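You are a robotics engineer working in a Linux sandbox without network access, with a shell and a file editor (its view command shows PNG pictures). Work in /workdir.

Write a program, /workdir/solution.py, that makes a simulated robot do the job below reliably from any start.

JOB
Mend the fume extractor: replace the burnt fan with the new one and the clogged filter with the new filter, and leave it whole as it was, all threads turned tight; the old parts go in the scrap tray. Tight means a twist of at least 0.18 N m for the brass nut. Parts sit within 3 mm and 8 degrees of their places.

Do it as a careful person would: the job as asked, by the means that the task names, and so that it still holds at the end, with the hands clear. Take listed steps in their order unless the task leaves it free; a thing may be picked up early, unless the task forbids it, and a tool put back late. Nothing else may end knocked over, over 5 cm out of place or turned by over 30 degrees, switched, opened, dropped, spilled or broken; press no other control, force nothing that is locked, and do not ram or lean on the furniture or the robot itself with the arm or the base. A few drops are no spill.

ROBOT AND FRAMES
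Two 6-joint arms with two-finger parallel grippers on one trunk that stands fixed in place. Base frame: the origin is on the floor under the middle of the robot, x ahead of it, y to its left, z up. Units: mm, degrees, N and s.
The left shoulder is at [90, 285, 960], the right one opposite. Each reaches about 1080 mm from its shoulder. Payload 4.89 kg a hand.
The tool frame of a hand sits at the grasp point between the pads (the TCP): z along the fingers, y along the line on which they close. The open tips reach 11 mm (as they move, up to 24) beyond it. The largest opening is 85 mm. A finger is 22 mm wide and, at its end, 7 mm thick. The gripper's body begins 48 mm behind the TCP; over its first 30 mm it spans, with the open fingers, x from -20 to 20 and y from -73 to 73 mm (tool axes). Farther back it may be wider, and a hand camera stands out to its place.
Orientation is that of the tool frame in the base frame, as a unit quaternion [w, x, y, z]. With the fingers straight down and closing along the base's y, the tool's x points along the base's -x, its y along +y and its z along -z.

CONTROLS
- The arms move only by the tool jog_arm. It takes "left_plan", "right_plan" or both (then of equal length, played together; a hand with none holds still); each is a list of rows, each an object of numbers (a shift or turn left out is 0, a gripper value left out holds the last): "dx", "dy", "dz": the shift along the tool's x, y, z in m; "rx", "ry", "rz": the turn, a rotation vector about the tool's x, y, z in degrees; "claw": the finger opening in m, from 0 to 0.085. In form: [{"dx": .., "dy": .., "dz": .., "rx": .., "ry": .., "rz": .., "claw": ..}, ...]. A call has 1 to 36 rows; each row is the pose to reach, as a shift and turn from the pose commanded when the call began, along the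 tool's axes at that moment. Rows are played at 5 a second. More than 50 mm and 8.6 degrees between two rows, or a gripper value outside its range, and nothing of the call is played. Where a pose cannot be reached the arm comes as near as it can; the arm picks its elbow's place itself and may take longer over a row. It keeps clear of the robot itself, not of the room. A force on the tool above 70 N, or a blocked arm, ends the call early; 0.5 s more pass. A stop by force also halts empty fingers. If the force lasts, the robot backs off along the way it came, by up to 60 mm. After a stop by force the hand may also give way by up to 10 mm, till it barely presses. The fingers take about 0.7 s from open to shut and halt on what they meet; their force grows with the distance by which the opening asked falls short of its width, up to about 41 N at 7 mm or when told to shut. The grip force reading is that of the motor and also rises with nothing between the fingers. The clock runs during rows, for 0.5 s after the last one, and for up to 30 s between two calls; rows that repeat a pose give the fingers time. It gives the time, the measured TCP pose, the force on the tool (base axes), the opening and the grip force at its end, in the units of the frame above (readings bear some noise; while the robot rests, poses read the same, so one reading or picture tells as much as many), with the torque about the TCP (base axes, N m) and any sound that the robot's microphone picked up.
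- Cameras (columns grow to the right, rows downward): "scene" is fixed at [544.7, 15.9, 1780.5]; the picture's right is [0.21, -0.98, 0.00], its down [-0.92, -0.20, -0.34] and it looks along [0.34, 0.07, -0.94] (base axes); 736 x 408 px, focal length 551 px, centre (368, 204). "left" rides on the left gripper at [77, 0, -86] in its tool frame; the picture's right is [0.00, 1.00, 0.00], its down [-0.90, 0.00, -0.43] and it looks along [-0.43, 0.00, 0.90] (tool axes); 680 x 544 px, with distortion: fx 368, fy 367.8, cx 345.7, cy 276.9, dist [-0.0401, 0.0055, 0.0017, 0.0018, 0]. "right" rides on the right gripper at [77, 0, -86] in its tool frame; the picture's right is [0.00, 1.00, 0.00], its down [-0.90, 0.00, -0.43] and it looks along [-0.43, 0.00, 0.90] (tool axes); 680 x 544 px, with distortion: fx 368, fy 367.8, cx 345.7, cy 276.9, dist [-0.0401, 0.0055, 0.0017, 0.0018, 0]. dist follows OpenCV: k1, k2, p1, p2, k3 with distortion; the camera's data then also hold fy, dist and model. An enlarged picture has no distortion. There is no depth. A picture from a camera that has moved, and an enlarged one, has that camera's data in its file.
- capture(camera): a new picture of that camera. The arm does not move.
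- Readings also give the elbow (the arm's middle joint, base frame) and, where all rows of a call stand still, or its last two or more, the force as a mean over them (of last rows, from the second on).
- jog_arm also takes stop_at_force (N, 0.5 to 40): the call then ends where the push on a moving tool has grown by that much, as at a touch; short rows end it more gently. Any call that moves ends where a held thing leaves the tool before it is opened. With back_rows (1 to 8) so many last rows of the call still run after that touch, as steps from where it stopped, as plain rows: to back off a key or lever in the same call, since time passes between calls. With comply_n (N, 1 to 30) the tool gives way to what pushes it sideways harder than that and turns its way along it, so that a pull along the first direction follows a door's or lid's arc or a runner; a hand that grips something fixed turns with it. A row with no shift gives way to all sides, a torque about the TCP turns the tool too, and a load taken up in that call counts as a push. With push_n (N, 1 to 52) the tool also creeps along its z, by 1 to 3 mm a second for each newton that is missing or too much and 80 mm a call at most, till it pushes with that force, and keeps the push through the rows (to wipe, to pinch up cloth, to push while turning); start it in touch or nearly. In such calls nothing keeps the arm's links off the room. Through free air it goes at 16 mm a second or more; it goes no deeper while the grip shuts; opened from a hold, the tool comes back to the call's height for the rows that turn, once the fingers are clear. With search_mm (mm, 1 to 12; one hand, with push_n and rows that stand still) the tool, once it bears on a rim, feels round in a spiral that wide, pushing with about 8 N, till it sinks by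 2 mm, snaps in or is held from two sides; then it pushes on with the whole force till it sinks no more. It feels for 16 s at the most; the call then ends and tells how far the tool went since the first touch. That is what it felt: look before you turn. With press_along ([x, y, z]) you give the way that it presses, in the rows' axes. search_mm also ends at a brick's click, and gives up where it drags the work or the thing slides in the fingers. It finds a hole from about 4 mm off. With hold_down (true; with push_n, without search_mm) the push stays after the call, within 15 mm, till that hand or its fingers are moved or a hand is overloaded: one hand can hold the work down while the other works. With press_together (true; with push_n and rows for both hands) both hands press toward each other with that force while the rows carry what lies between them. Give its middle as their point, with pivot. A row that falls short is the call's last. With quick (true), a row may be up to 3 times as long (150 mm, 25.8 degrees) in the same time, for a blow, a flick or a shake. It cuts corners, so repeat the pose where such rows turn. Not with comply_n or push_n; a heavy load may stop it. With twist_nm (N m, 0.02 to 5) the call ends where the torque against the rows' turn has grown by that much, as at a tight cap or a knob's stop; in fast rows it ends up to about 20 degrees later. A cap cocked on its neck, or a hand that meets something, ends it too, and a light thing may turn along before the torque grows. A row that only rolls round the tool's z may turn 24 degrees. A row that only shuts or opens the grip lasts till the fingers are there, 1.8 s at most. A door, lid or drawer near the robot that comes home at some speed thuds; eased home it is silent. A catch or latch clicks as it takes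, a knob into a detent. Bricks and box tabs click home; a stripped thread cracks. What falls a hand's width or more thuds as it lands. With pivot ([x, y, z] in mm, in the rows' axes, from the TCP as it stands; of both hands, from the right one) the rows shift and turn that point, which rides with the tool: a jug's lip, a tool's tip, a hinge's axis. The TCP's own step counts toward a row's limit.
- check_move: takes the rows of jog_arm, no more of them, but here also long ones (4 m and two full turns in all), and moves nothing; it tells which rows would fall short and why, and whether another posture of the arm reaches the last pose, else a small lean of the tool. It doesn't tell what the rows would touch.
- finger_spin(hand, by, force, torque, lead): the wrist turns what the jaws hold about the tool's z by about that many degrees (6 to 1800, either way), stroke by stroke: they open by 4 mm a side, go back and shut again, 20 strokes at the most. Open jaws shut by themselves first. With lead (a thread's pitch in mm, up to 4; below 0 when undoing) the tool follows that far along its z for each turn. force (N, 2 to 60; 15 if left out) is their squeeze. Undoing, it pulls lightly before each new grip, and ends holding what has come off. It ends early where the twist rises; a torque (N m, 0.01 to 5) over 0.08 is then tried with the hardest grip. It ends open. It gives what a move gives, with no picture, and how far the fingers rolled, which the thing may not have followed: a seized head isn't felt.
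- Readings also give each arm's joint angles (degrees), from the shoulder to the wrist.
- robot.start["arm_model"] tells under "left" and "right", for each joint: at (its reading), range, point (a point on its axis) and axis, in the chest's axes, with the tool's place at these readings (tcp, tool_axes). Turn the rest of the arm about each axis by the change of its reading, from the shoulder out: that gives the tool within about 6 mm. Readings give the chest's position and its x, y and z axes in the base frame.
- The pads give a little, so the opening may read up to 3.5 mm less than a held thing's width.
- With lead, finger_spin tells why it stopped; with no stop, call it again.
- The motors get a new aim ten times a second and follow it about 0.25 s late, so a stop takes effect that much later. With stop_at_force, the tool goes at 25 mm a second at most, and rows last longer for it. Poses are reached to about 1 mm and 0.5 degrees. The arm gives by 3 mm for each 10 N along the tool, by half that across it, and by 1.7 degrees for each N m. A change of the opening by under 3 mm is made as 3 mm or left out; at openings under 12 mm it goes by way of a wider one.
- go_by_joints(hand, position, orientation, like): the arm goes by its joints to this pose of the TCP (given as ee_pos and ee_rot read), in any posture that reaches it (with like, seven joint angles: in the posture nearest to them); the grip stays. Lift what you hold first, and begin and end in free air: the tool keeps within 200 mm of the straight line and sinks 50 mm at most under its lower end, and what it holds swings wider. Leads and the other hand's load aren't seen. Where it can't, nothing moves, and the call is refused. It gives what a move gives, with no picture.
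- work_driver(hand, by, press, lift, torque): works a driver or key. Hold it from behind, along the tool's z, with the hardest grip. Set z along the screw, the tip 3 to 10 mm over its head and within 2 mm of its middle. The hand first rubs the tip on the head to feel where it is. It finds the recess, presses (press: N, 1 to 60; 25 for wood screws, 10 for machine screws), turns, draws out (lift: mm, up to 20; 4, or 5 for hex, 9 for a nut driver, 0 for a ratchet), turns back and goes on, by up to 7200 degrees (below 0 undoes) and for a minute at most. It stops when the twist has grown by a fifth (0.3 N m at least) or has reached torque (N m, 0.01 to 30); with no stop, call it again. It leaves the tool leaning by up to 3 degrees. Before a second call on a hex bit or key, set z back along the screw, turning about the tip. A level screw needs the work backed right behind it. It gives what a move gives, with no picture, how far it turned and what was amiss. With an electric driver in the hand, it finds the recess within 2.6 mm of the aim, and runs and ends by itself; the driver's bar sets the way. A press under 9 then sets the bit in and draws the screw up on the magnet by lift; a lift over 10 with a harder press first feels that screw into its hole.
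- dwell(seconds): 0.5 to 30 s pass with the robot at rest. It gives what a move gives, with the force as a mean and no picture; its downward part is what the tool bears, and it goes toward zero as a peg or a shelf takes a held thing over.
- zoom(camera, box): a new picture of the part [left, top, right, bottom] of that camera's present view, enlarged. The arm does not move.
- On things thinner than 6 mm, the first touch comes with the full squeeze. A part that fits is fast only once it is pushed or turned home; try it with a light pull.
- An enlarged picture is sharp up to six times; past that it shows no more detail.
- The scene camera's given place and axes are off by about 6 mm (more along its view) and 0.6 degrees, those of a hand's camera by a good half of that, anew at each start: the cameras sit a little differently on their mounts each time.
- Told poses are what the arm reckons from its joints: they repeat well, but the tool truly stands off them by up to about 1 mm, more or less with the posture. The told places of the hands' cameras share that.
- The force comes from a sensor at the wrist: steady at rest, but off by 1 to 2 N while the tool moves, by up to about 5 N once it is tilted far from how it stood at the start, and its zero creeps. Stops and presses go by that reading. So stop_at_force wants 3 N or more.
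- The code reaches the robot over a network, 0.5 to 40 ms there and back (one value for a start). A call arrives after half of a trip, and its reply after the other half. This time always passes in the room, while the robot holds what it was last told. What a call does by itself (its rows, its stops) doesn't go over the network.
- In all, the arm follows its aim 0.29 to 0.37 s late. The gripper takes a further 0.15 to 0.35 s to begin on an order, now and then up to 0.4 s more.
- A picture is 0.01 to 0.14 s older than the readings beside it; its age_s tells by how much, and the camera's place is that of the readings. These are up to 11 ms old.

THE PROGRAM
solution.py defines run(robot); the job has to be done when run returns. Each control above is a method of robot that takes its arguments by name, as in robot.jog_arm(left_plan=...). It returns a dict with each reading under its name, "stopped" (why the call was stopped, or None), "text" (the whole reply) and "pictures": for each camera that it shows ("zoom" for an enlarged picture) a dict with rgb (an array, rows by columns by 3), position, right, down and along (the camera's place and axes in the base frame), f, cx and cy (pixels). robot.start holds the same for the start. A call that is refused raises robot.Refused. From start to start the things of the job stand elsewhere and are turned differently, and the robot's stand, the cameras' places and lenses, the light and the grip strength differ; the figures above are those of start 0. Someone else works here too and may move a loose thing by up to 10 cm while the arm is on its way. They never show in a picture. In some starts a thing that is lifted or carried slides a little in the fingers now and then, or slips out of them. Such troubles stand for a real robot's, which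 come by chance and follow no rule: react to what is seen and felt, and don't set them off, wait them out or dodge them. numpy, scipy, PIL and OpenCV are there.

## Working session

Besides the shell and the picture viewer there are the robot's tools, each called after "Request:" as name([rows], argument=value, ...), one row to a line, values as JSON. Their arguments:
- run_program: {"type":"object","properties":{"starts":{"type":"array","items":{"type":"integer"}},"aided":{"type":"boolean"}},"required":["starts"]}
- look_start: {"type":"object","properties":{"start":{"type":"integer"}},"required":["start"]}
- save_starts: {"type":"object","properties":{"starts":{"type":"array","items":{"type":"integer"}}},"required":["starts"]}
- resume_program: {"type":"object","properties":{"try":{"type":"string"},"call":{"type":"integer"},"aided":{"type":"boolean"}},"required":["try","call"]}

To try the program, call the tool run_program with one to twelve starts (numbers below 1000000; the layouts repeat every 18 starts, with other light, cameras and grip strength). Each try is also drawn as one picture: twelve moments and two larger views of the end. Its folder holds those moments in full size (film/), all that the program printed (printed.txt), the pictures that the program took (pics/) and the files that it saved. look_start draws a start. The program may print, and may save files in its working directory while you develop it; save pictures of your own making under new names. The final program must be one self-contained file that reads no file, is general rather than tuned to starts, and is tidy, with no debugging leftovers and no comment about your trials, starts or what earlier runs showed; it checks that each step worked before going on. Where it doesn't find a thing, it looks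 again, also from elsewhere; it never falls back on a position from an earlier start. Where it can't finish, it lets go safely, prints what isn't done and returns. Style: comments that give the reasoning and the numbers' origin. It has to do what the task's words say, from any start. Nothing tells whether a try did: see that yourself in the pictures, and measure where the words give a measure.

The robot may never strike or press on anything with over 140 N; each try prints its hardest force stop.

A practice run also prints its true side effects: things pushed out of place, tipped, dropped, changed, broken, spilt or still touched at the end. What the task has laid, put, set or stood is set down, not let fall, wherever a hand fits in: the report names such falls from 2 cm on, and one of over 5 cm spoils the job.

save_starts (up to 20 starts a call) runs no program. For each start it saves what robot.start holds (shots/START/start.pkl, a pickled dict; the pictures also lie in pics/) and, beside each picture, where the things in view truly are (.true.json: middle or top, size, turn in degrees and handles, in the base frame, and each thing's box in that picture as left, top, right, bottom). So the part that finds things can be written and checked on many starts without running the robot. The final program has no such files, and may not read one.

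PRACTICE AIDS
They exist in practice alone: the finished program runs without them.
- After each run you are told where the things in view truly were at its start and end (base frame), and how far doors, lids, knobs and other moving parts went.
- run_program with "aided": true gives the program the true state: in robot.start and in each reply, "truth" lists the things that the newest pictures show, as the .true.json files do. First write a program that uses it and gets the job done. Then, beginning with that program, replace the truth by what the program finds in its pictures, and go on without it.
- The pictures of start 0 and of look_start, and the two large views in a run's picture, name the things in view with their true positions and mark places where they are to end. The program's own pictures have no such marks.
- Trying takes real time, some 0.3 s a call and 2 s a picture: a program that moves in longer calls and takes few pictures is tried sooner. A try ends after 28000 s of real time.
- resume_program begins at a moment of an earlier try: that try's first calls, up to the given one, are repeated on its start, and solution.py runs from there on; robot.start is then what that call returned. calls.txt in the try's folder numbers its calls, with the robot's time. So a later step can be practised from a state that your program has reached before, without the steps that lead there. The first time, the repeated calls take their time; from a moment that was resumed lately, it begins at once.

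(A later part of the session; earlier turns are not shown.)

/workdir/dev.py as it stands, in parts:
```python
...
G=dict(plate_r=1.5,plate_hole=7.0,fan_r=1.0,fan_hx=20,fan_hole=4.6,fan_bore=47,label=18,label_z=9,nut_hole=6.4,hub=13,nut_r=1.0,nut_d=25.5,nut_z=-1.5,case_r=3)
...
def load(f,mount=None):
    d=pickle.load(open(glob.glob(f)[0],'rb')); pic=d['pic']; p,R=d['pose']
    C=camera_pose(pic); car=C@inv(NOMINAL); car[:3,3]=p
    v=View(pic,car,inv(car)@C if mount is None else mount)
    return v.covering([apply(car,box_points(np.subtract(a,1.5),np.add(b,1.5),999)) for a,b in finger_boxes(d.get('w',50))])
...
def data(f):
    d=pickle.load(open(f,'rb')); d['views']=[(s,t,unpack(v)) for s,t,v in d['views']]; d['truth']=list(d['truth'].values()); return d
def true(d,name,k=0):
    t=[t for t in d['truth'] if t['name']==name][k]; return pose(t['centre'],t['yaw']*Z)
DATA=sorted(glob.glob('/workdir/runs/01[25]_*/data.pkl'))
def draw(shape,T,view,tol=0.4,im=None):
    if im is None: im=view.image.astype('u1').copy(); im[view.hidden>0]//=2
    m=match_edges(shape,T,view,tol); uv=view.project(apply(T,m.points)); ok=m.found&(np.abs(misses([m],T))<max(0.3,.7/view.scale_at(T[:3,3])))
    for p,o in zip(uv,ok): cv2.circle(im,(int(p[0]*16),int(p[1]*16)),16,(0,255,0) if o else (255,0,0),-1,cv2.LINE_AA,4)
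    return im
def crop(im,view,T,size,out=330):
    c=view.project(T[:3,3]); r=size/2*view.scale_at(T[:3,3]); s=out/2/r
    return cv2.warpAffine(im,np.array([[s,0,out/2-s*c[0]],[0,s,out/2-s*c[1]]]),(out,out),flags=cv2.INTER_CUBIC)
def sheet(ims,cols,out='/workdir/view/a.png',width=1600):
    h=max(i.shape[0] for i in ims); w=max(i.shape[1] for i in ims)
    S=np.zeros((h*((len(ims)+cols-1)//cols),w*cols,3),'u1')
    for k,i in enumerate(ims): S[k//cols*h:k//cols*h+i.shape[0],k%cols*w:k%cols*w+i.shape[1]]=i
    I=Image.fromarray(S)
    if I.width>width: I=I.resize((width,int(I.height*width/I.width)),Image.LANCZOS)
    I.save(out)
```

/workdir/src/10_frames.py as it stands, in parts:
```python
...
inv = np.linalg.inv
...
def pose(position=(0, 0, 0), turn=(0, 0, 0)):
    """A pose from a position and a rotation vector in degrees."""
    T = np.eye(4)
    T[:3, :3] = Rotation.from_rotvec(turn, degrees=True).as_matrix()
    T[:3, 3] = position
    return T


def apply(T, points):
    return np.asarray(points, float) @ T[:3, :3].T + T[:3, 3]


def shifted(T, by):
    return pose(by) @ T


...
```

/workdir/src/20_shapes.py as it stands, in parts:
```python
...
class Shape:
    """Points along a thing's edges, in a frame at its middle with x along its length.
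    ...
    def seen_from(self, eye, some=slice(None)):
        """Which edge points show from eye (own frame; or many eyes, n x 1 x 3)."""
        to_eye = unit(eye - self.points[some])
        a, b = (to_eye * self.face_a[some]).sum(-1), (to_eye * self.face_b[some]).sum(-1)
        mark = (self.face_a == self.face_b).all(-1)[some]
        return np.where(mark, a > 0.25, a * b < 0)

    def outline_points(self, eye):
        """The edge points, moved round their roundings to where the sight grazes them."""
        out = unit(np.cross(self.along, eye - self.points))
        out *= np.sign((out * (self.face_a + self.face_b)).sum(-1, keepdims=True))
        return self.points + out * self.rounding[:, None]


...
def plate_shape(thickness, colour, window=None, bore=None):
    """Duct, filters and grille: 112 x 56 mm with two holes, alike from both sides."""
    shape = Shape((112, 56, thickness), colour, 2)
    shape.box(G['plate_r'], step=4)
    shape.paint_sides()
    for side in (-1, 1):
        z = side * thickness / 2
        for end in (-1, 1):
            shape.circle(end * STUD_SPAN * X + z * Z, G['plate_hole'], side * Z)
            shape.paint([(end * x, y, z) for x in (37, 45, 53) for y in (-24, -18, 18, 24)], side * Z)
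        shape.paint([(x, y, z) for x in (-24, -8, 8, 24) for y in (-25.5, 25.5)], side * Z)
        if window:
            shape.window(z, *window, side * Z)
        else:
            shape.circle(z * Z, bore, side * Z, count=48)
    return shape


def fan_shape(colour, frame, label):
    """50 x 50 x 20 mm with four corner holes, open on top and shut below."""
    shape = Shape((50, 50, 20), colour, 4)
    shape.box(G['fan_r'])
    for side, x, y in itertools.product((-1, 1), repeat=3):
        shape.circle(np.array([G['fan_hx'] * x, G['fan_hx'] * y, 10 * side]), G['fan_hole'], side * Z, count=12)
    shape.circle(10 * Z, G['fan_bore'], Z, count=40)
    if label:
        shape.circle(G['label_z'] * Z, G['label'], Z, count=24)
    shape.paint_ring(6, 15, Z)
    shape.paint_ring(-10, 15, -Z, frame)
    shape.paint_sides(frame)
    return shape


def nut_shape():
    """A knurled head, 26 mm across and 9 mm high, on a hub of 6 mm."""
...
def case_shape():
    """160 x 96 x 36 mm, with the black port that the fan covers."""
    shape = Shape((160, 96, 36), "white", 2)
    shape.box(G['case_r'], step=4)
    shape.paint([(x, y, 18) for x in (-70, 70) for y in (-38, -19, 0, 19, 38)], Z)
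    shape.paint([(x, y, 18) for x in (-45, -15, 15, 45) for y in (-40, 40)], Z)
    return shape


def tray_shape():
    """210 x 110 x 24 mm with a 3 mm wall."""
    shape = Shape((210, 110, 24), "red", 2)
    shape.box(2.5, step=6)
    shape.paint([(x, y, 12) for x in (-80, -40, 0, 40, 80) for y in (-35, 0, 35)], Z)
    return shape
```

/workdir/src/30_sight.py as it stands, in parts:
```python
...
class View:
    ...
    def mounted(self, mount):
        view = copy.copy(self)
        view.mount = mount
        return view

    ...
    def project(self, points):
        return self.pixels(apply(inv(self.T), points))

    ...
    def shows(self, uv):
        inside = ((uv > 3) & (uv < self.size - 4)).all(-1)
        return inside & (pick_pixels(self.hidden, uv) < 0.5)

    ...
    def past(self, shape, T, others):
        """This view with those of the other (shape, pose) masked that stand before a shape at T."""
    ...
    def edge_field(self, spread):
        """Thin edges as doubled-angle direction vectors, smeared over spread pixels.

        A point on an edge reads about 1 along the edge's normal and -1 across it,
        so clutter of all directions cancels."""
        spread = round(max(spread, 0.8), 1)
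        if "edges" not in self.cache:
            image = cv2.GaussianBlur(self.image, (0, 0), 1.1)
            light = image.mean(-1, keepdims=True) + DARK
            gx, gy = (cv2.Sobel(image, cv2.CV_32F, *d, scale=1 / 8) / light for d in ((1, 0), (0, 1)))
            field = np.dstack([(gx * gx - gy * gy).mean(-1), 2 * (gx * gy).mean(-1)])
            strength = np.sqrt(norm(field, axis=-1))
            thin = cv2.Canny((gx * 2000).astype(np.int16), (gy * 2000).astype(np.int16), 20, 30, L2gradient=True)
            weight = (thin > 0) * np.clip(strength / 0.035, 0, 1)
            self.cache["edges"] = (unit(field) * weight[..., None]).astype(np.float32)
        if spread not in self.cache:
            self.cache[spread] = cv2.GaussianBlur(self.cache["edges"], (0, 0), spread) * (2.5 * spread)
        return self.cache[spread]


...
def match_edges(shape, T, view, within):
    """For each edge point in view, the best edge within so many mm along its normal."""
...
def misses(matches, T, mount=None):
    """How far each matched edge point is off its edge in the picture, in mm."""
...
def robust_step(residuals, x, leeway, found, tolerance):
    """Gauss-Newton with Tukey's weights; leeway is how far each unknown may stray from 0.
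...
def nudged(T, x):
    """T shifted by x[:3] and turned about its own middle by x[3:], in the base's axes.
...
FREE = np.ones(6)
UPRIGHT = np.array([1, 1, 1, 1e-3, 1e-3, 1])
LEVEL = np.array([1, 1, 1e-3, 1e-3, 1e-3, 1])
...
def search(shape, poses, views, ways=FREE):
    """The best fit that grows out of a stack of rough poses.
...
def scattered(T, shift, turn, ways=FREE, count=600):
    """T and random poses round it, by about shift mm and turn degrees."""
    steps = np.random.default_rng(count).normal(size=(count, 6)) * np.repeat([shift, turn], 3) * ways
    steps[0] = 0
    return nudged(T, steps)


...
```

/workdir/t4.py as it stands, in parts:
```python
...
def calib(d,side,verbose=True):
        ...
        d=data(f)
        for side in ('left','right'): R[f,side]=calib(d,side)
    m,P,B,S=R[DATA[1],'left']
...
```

View /workdir/view/a.png

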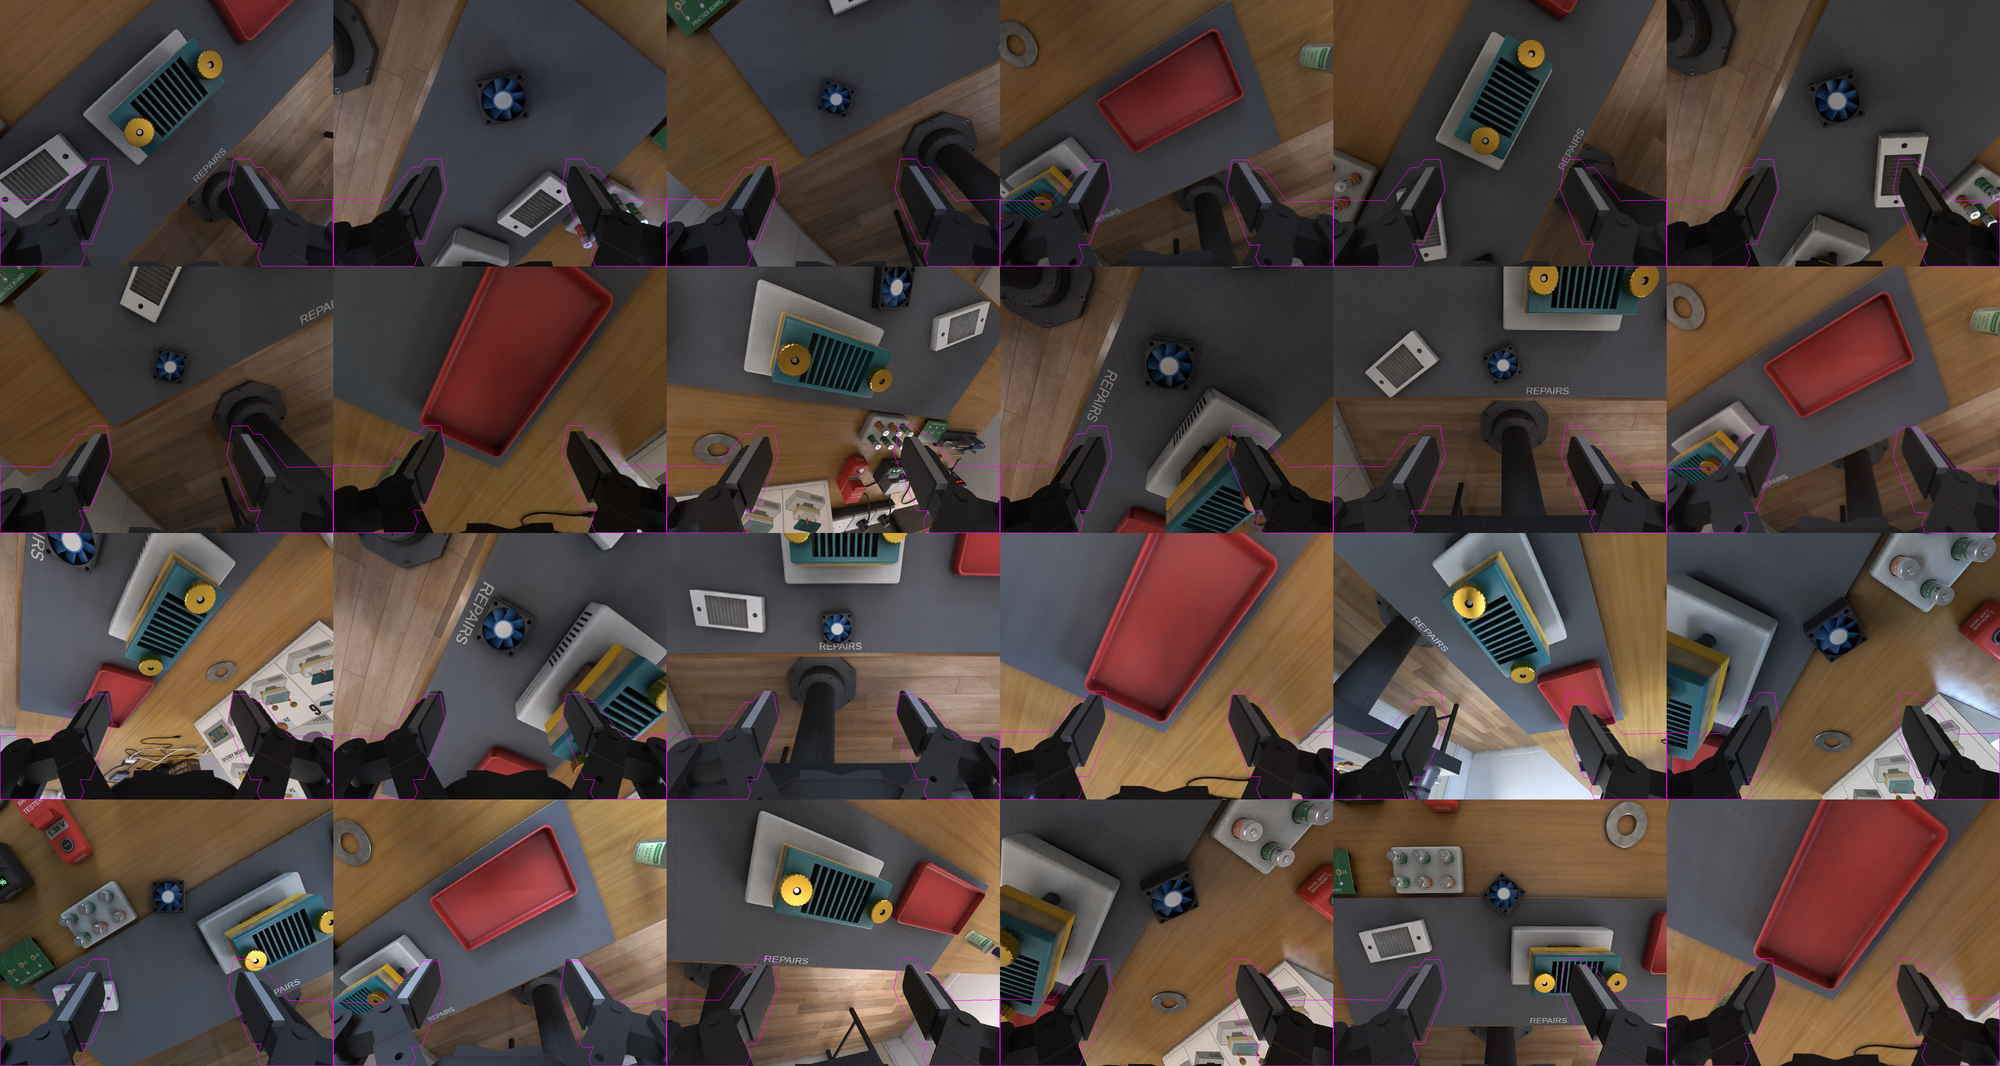

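```bash
cat /tmp/bash_jobs.1000/cdf48540cb48/stdout; free -m; top -bn1 | head -12; kill -- -$(cat /tmp/bash_jobs.1000/cdf48540cb48/pid)
```

```text
               total        used        free      shared  buff/cache   available
Mem:            3984        3905          79          13          31          79
Swap:              0           0           0
top - 14:40:36 up  1:32,  0 users,  load average: 3.97, 3.10, 1.77
Tasks: 83 total, 3 running, 80 sleep, 0 d-sleep, 0 stopped, 0 zombie
%Cpu(s):  0.1 us, 83.3 sy,  0.0 ni,  0.3 id, 14.5 wa,  0.0 hi,  1.7 si,  0.1 st 
MiB Mem :   3984.7 total,     88.5 free,   3896.3 used,     26.4 buff/cache     
MiB Swap:      0.0 total,      0.0 free,      0.0 used.     88.5 avail Mem 

  PID USER      PR  NI    VIRT    RES    SHR S  %CPU  %MEM     TIME+ COMMAND
 2475 agent     20   0 4395508   3.7g    160 R  48.9  95.1   4:25.69 python3.13
  441 root      20   0   41008  20984     16 S  40.9   0.5   1:45.81 python3.13
 2503 agent     20   0    8484   3300   1044 R  20.9   0.1   0:02.32 top
   51 root      20   0       0      0      0 R  13.2   0.0  10:27.19 kswapd0
  354 root       0 -20       0      0      0 I   0.5   0.0   0:20.51 kworker/1+
```

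```bash
cd /workdir && python - <<'EOF'
s=open('src/30_sight.py').read()
s=s.replace('''        if spread not in self.cache:
            self.cache[spread] = cv2.GaussianBlur(self.cache["edges"], (0, 0), spread) * (2.5 * spread)
        return self.cache[spread]
''','''        if self.cache.get("spread") != spread:
            self.cache.update(spread=spread, field=cv2.GaussianBlur(self.cache["edges"], (0, 0), spread) * (2.5 * spread))
        return self.cache["field"]
''')
open('src/30_sight.py','w').write(s)
s=open('t4.py').read()
s=s.replace("R[f,side]=calib(d,side)","r=calib(d,side); R[f,side]=r if (f,side)==(DATA[1],'left') else r[:1]")
open('t4.py','w').write(s)
EOF
ulimit -v 3000000; time timeout 500 python t4.py
```

```text
l [0.81 0.79 0.93 0.93 0.91 0.91] mount [-0.02 -1.04  0.53] 0.86 [ 0.38 -0.35  0.52] t0.6 [ 0.42 -0.36  0.49] t1.0
r [0.75 0.91 0.92 0.92 0.91 0.78] mount [ 0.58 -0.51 -3.34] 0.81 [ 0.41 -0.19  0.61] t0.3 [ 0.51 -0.36  0.03] t0.2
l [0.86 0.88 0.93 0.92 0.84 0.85] mount [ 1.15 -1.36 -0.31] 0.84 [0.29 0.12 0.99] t0.4 [0.36 0.14 0.09] t0.5
r [0.91 0.89 0.87 0.92 0.9  0.64] mount [ 0.8  -2.6  -1.29] 0.86 [0.06 0.15 0.32] t0.2 [0.03 0.23 0.01] t0.8
l [0.85 0.84 0.87 0.78 0.91 0.91] mount [ 0.86 -0.06  5.69] 0.83 [-0.2  -0.13 -0.45] t0.3 [-0.42 -0.04 -1.23] t0.5
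r [0.86 0.79 0.92 0.82 0.8  0.87] mount [-4.53 -2.55 -1.34] 0.83 [-0.22  0.13  0.73] t0.2 [-0.19  0.34  0.73] t0.2
l [0.92 0.91 0.84 0.92 0.85 0.92] mount [-1.79 -1.48 -8.65] 0.84 [-0.04 -0.84  0.67] t0.2 [-0.12 -0.84  0.37] t0.1
r [0.92 0.84 0.8  0.84 0.9  0.88] mount [-0.79  1.75 -1.47] 0.83 [ 0.48 -0.31  0.11] t0.6 [ 0.34 -0.28 -0.34] t0.3
l [0.92 0.93 0.87 0.96 0.96 0.95] mount [-0.02  0.49  6.42] 0.93 [-0.05 -0.65  0.49] t0.2 [-0.02 -0.65  0.11] t0.1
r [0.82 0.71 0.93 0.9  0.95 0.82] mount [-3.07  1.24 -4.91] 0.86 [-0.16 -0.45  0.26] t0.2 [-0.21 -0.66  0.1 ] t0.8
l [0.89 0.89 0.92 0.83 0.93 0.85] mount [-2.68 -2.37  3.04] 0.75 [-0.61 -0.73  0.23] t0.5 [-0.97 -0.15 -0.65] t1.5
r [0.94 0.9  0.93 0.91 0.69 0.86] mount [ 1.32 -0.99 -2.34] 0.79 [-0.15  0.64  0.74] t0.1 [-0.18  0.57  0.5 ] t0.8
l [0.85 0.87 0.89 0.88 0.91 0.88] mount [ 0.02 -3.62 -0.03] 0.89 [ 0.   -0.35  0.48] t0.2 [ 0.08 -0.42  0.52] t0.9
r [0.86 0.82 0.83 0.93 0.9  0.91] mount [ 2.65 -2.36 -9.1 ] 0.83 [ 0.07 -0.25  0.32] t0.4 [-0.01 -0.33  0.11] t0.6
real	0m44.931s
user	0m44.558s
sys	0m0.738s
```

View /workdir/view/a.png

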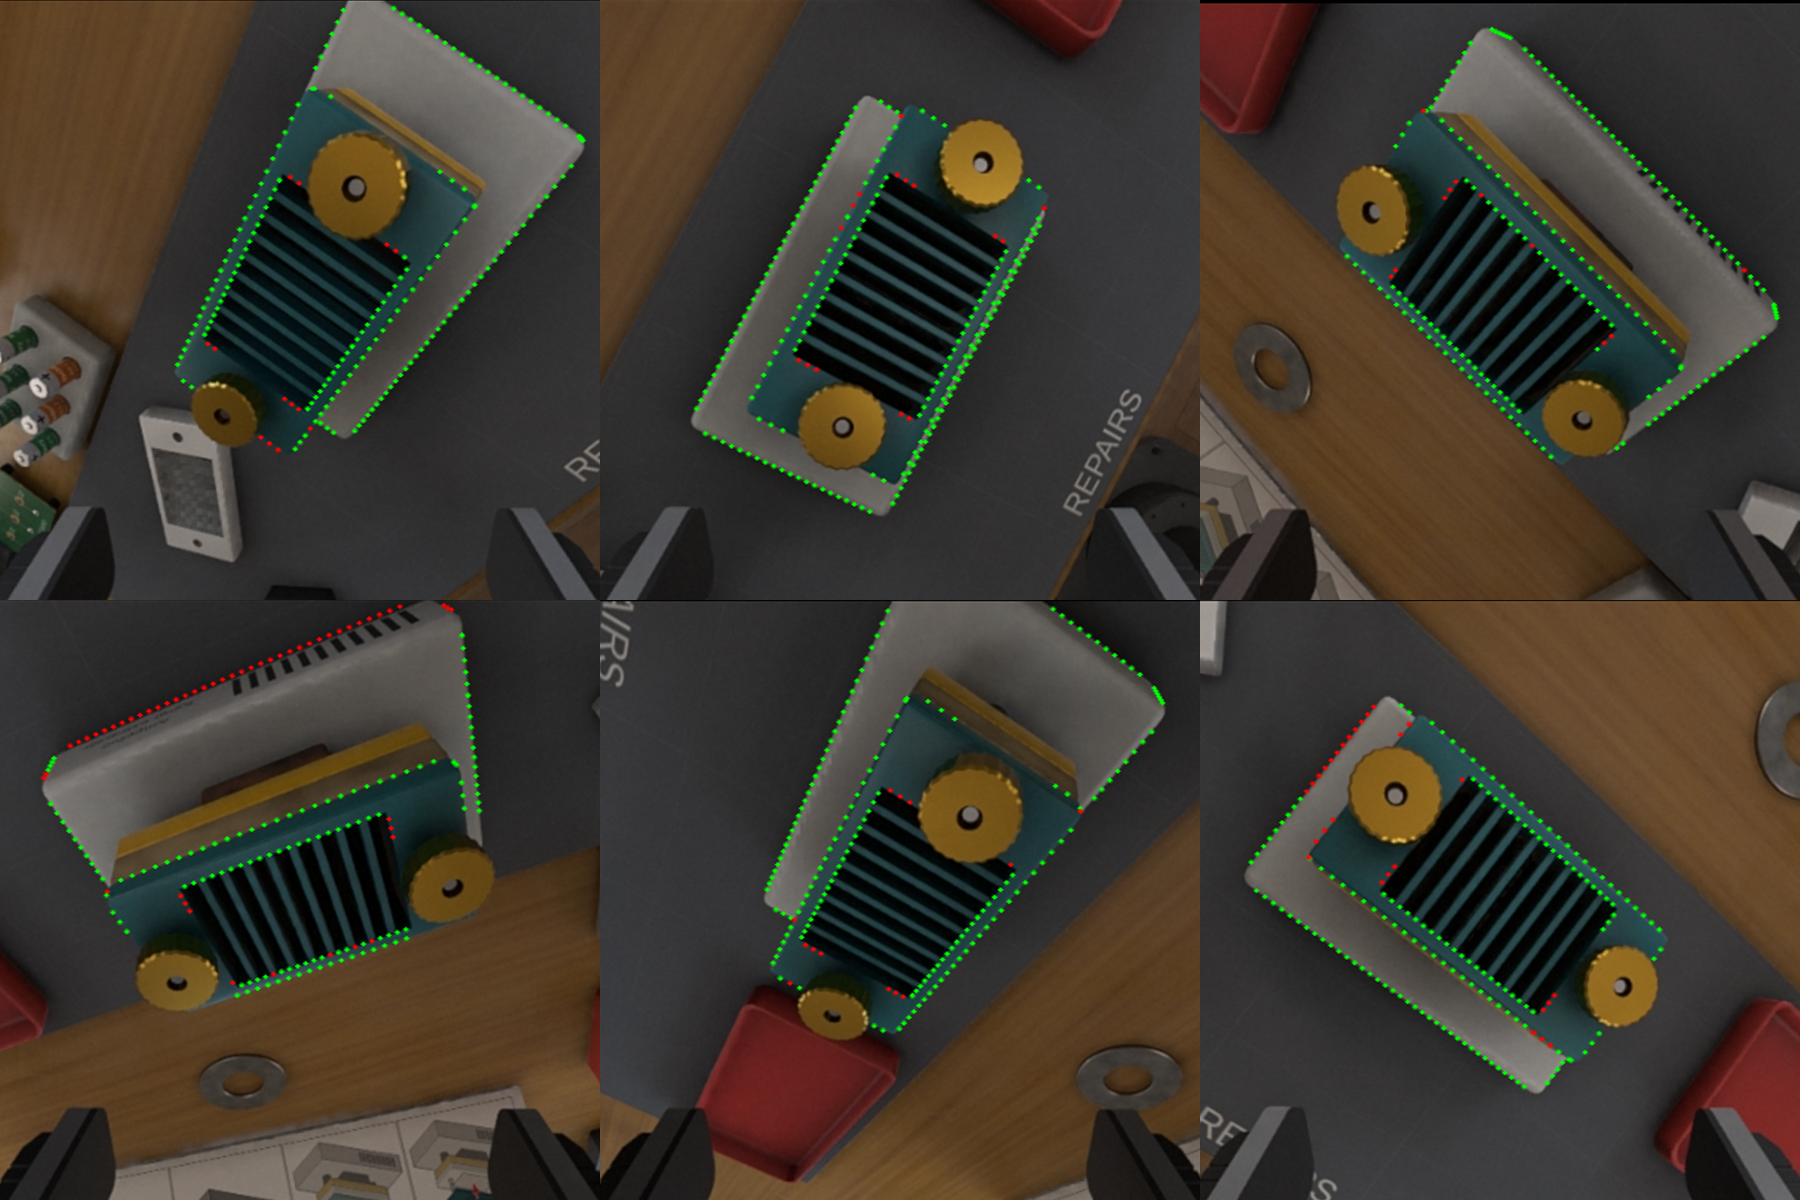

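```bash
cd /workdir && python - <<'EOF'
s=open('src/20_shapes.py').read()
s=s.replace('''    shape = Shape((160, 96, 36), "white", 2)''','''    shape = Shape((G.get('cl',160), G.get('cw',96), G.get('ch',36)), "white", 2)''')
s=s.replace('''    shape = Shape((112, 56, thickness), colour, 2)''','''    shape = Shape((112, 56, thickness), colour, 2)''')
open('src/20_shapes.py','w').write(s)
EOF
cat > fitdims.py <<'EOF'
from dev import *
def fitdims(build,obs,keys,rounds=(1.2,0.9,0.6,0.5),ways=FREE):
    """build() -> [(shape, rel pose)]; obs: list of [views per body, T]"""
    for tol in rounds:
        H=np.eye(len(keys))*0.3; g=np.zeros(len(keys)); B=build(); Bs=[]
        for k in keys:
            G[k]+=1e-3; Bs.append(build()); G[k]-=1e-3
        tot=[]
        for o in obs:
            for it in range(2):
                T=o[1]; ms=[]; idx=[]
                for (sh,rel),v in zip(B,o[0]):
                    m=match_edges(sh,T@rel,v,tol); eye=apply(inv(T@rel),v.T[:3,3])
                    keep=sh.seen_from(eye)&v.shows(v.project(apply(T@rel,sh.outline_points(eye)))); ms.append(m); idx.append((keep,eye))
                found=np.concatenate([m.found for m in ms])
                res=lambda x,ms=ms: np.concatenate([misses([m],nudged(T,x)@rel) for m,(sh,rel) in zip(ms,B)])
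                x=robust_step(res,np.zeros(6),5*ways,found,tol); o[1]=nudged(T,x)
            r=res(x); Jx=np.stack([(res(x+.01*e)-r)/.01 for e in np.eye(6)],1)
            Jp=np.stack([(np.concatenate([misses([m._replace(points=sh.outline_points(eye)[keep])],o[1]@rel) for m,(sh,rel),(keep,eye) in zip(ms,Bk,idx)])-r)/1e-3 for Bk in Bs],1)
            w=found*np.maximum(1-(r/tol)**2,0)**2
            A=inv(Jx.T@(w[:,None]*Jx)+np.diag(1/(5*ways)**2)); C=Jp.T@(w[:,None]*Jx)
            H+=Jp.T@(w[:,None]*Jp)-C@A@C.T; g+=Jp.T@(w*r)-C@A@(Jx.T@(w*r)); tot.append(np.where(found,np.abs(r),9))
        d=-np.linalg.solve(H,g)
        for k,v in zip(keys,d): G[k]+=v
        tot=np.concatenate(tot)
    print({k:round(float(G[k]),2) for k in keys},'median %.3f share %.2f'%(np.median(tot),(tot<.3).mean()))
if __name__=='__main__':
    G.update(wl=66,ww=46,cl=160,cw=96,ch=36,cz=-73,nz=12.5)
    build=lambda:[(plate_shape(10,'teal',window=(G['wl'],G['ww'])),np.eye(4)),(case_shape(),pose((0,0,G['cz']))),(nut_shape(),pose((45,0,G['nz']))),(nut_shape(),pose((-45,0,G['nz'])))]
    M=pickle.load(open('mounts.pkl','rb')); obs=[]
    for f in DATA[:5]:
        d=data(f); g=true(d,'intake grille'); B=[(s,g@T) for s,T in build()]+[(plate_shape(30,'yellow',bore=45),shifted(g,-20*Z))]
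        for s,t,v in d['views']:
            if t=='cal':
                v=v.mounted(M[f,s]); obs.append([[v.past(*B[k],B[:k]+B[k+1:]) for k in range(4)],g])
    fitdims(build,obs,['wl','ww','plate_r','case_r','cl','cw','ch','cz','nut_hole','nut_d','nut_r','nut_z','nz'])
    B=build(); ims=[]
    for o in obs[3:60:5]:
        im=o[0][0].image.astype('u1').copy()
        for (sh,rel),v in zip(B,o[0]): draw(sh,o[1]@rel,v,im=im)
        ims.append(crop(im,v,o[1]@pose((45,0,0)),100,450))
    sheet(ims[:8],4,width=1800)
EOF
ulimit -v 3000000; time timeout 500 python fitdims.py
```

```text
Traceback (most recent call last):
  File "/workdir/fitdims.py", line 36, in <module>
    fitdims(build,obs,['wl','ww','plate_r','case_r','cl','cw','ch','cz','nut_hole','nut_d','nut_r','nut_z','nz'])
    ~~~~~~~^^^^^^^^^^^^^^^^^^^^^^^^^^^^^^^^^^^^^^^^^^^^^^^^^^^^^^^^^^^^^^^^^^^^^^^^^^^^^^^^^^^^^^^^^^^^^^^^^^^^^^
  File "/workdir/fitdims.py", line 19, in fitdims
    Jp=np.stack([(np.concatenate([misses([m._replace(points=sh.outline_points(eye)[keep])],o[1]@rel) for m,(sh,rel),(keep,eye) in zip(ms,Bk,idx)])-r)/1e-3 for Bk in Bs],1)
                                                            ~~~~~~~~~~~~~~~~~~~~~~^^^^^^
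IndexError: boolean index did not match indexed array along axis 0; size of axis is 244 but size of corresponding boolean axis is 256

real	0m0.775s
user	0m0.568s
sys	0m0.411s
```

View /workdir/view/a.png

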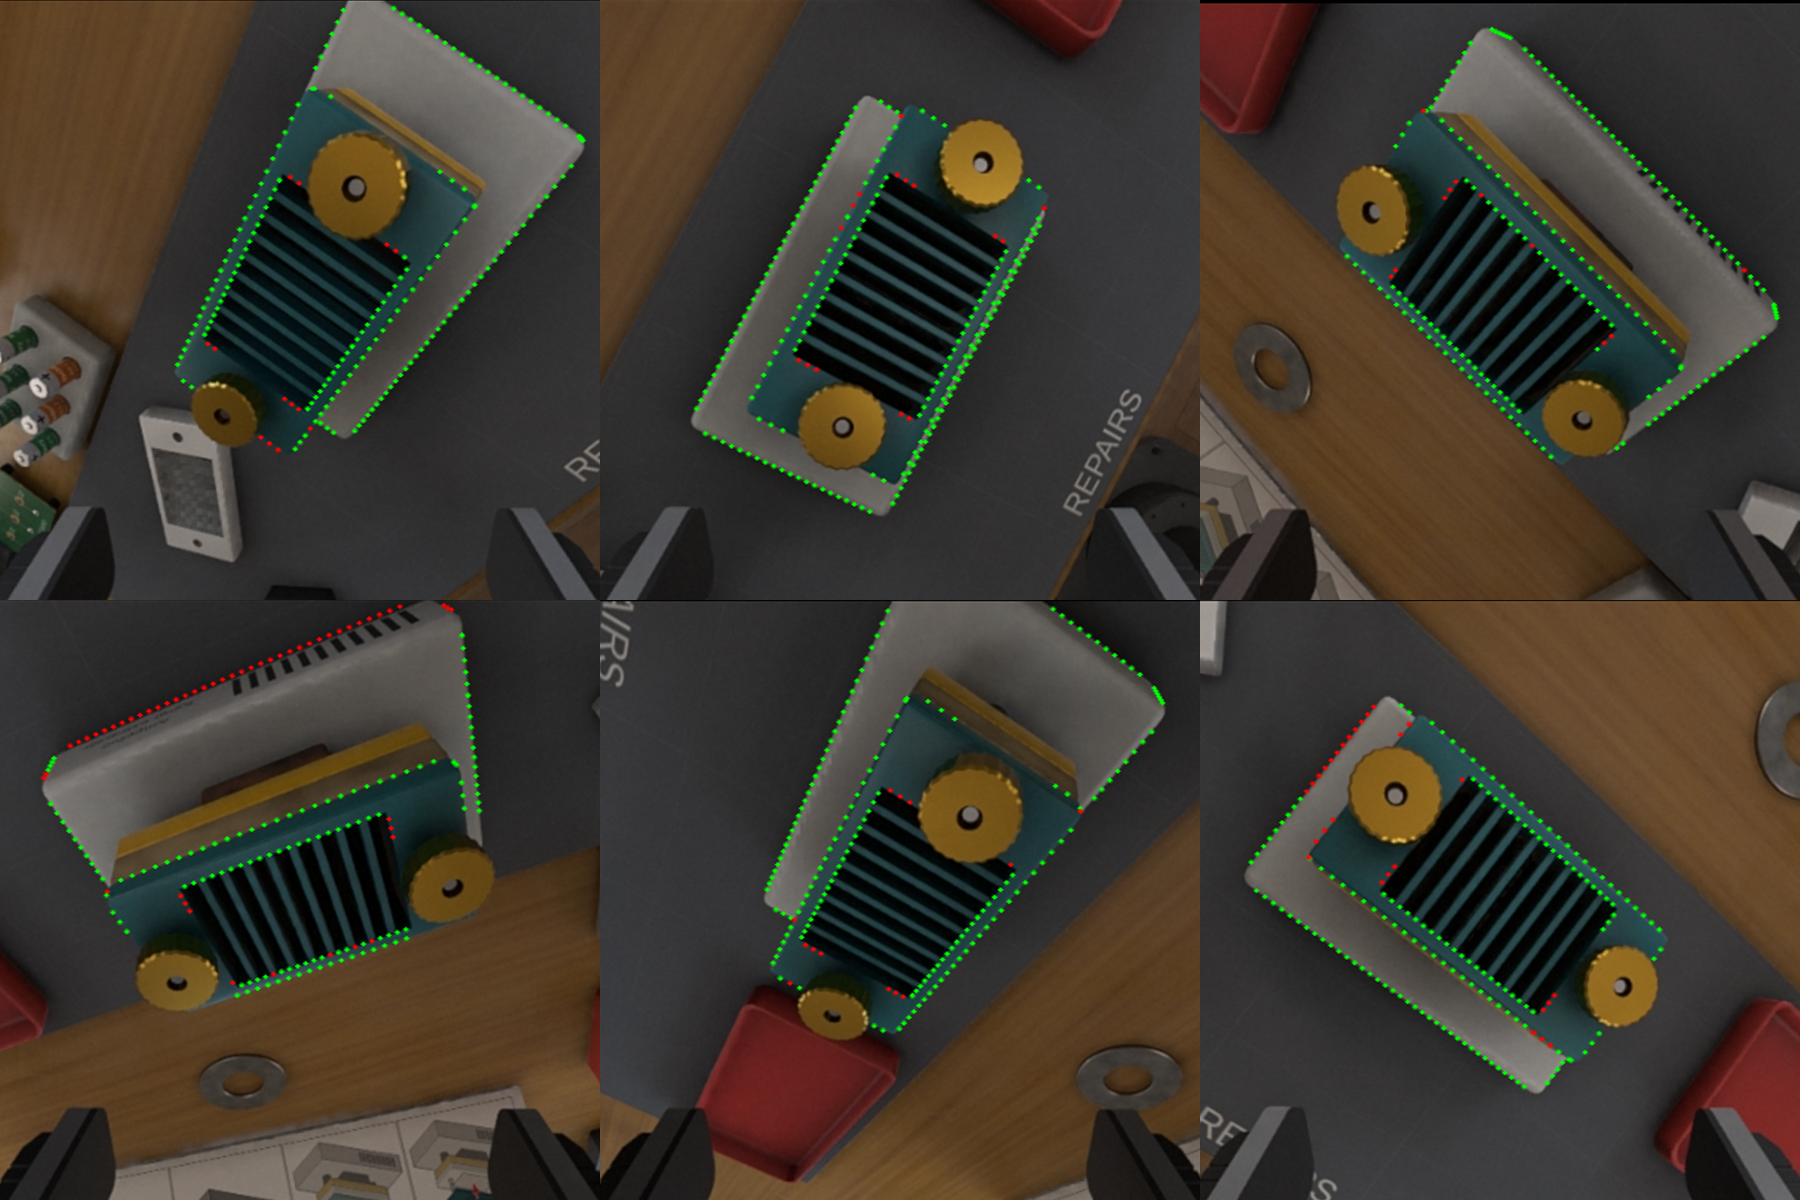

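```bash
cd /workdir && sed -i 's/G.update(wl=66,ww=46,cl=160,cw=96,ch=36,cz=-73,nz=12.5)/G.update(wl=66.03,ww=46.01,cl=160.02,cw=96.03,ch=36.01,cz=-73,nz=12.5,case_r=3.07,plate_r=1.47)/' fitdims.py; ulimit -v 3000000; time timeout 500 python fitdims.py
```

```text
{'wl': 65.68, 'ww': 45.8, 'plate_r': 2.15, 'case_r': 4.14, 'cl': 160.73, 'cw': 96.6, 'ch': 34.61, 'cz': -73.57, 'nut_hole': 6.45, 'nut_d': 26.03, 'nut_r': 1.33, 'nut_z': -2.52, 'nz': 12.26} median 0.078 share 0.91
real	0m6.975s
user	0m6.587s
sys	0m0.603s
```

```bash
cd /workdir && sed -i "s/shape = Shape((50, 50, 20), colour, 4)/shape = Shape((G.get('fs',50), G.get('fs',50), 20), colour, 4)/; s/    shape.box(2.5, step=6)/    shape.box(G.get('tray_r',2.47), step=6)/; s/Shape((210, 110, 24), \"red\", 2)/Shape((G.get('tl',210), G.get('tw',110), G.get('th',24)), \"red\", 2)/" src/20_shapes.py && cat > t5.py <<'EOF'
from fitdims import *
M=pickle.load(open('mounts.pkl','rb'))
G.update(wl=65.7,ww=45.8,cl=160.02,cw=96.03,ch=36.01,cz=-73,nz=12.5,case_r=3.57,plate_r=1.87,nut_d=26,nut_r=1.2,nut_z=-2,bore=45,tl=210.1,tw=110.1,th=24.1,tray_r=2.47)
build=lambda:[(plate_shape(10,'teal',window=(G['wl'],G['ww'])),np.eye(4)),(case_shape(),pose((0,0,G['cz']))),(nut_shape(),pose((45,0,G['nz']))),(nut_shape(),pose((-45,0,G['nz'])))]
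obs=[]; O=collections.defaultdict(list)
for f in DATA:
    d=data(f); g=true(d,'intake grille'); B=[(s,g@T) for s,T in build()]+[(plate_shape(30,'yellow',bore=45),shifted(g,-20*Z))]
    for s,t,v in d['views']:
        v=v.mounted(M[f,s])
        if t=='cal':
            if len(obs)<48: obs.append([[v.past(*B[k],B[:k]+B[k+1:]) for k in range(4)],g])
        else: O[t].append([[v],true(d,{'scrap':'scrap tray'}.get(t,t))])
fitdims(build,obs,['wl','ww','plate_r','case_r','cl','cw','nut_hole','nut_d','nut_r','nut_z']); del obs
def snap(f,sh,T):
    v=load(f); fit=search(sh,scattered(T,3,2,UPRIGHT),[v],UPRIGHT); return [[v],fit.T]
ims=[]
def show(b,obs,size):
    for o in obs: ims.append(crop(draw(b()[0][0],o[1],o[0][0]),o[0][0],o[1],size,400))
b=lambda:[(plate_shape(16,'white',window=(G['wl'],G['ww'])),np.eye(4))]
ob=O['new filter']+[snap('runs/006_start1/snap_0[%d]*'%k,b()[0][0],pose((827,155,z),122*Z)) for k,z in ((5,770),(6,770))]
fitdims(b,ob,['wl','ww','plate_r','plate_hole']); show(b,ob[-3::2],140)
b=lambda:[(plate_shape(14,'yellow',bore=G['bore']),np.eye(4))]
ob=[snap('runs/005_start1/snap_%d*'%k,b()[0][0],pose((817,-50,825),-90*Z)) for k in (14,15,16)]
fitdims(b,ob,['bore','plate_r','plate_hole']); show(b,ob[1:],140)
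b=lambda:[(fan_shape('blue','black',True),np.eye(4))]
ob=O['new fan'][:8]+O['new fan'][12:]+[snap('runs/006_start1/snap_0%d*'%k,b()[0][0],pose((706,200,772),-132*Z)) for k in (0,1)]
for o in ob: o[1]=search(b()[0][0],scattered(o[1],1,1,UPRIGHT),o[0],UPRIGHT).T
fitdims(b,ob,['fan_r','fan_hx','fan_hole','fan_bore','label','label_z'],ways=UPRIGHT); show(b,[ob[0],ob[-1]],80)
b=lambda:[(tray_shape(),np.eye(4))]
ob=O['scrap']; fitdims(b,ob,['tl','tw','th','tray_r'],rounds=(2.5,2,1.2,.8),ways=LEVEL); show(b,ob[:2],250)
sheet(ims,4)
EOF
ulimit -v 3000000; time timeout 500 python t5.py
```

```text
{'wl': 65.71, 'ww': 45.81, 'plate_r': 2.06, 'case_r': 4.74, 'cl': 160.37, 'cw': 96.39, 'nut_hole': 6.41, 'nut_d': 26.02, 'nut_r': 1.5, 'nut_z': -2.78} median 0.088 share 0.89
{'wl': 65.64, 'ww': 45.59, 'plate_r': 1.98, 'plate_hole': 6.97} median 0.055 share 0.98
{'bore': 43.6, 'plate_r': 2.17, 'plate_hole': 7.57} median 0.052 share 0.93
{'fan_r': 2.6, 'fan_hx': 19.9, 'fan_hole': 4.12, 'fan_bore': 45.95, 'label': 18.12, 'label_z': 9.22} median 0.117 share 0.80
{'tl': 210.37, 'tw': 110.27, 'th': 17.66, 'tray_r': -3.1} median 0.141 share 0.74
real	0m14.426s
user	0m13.933s
sys	0m0.745s
```

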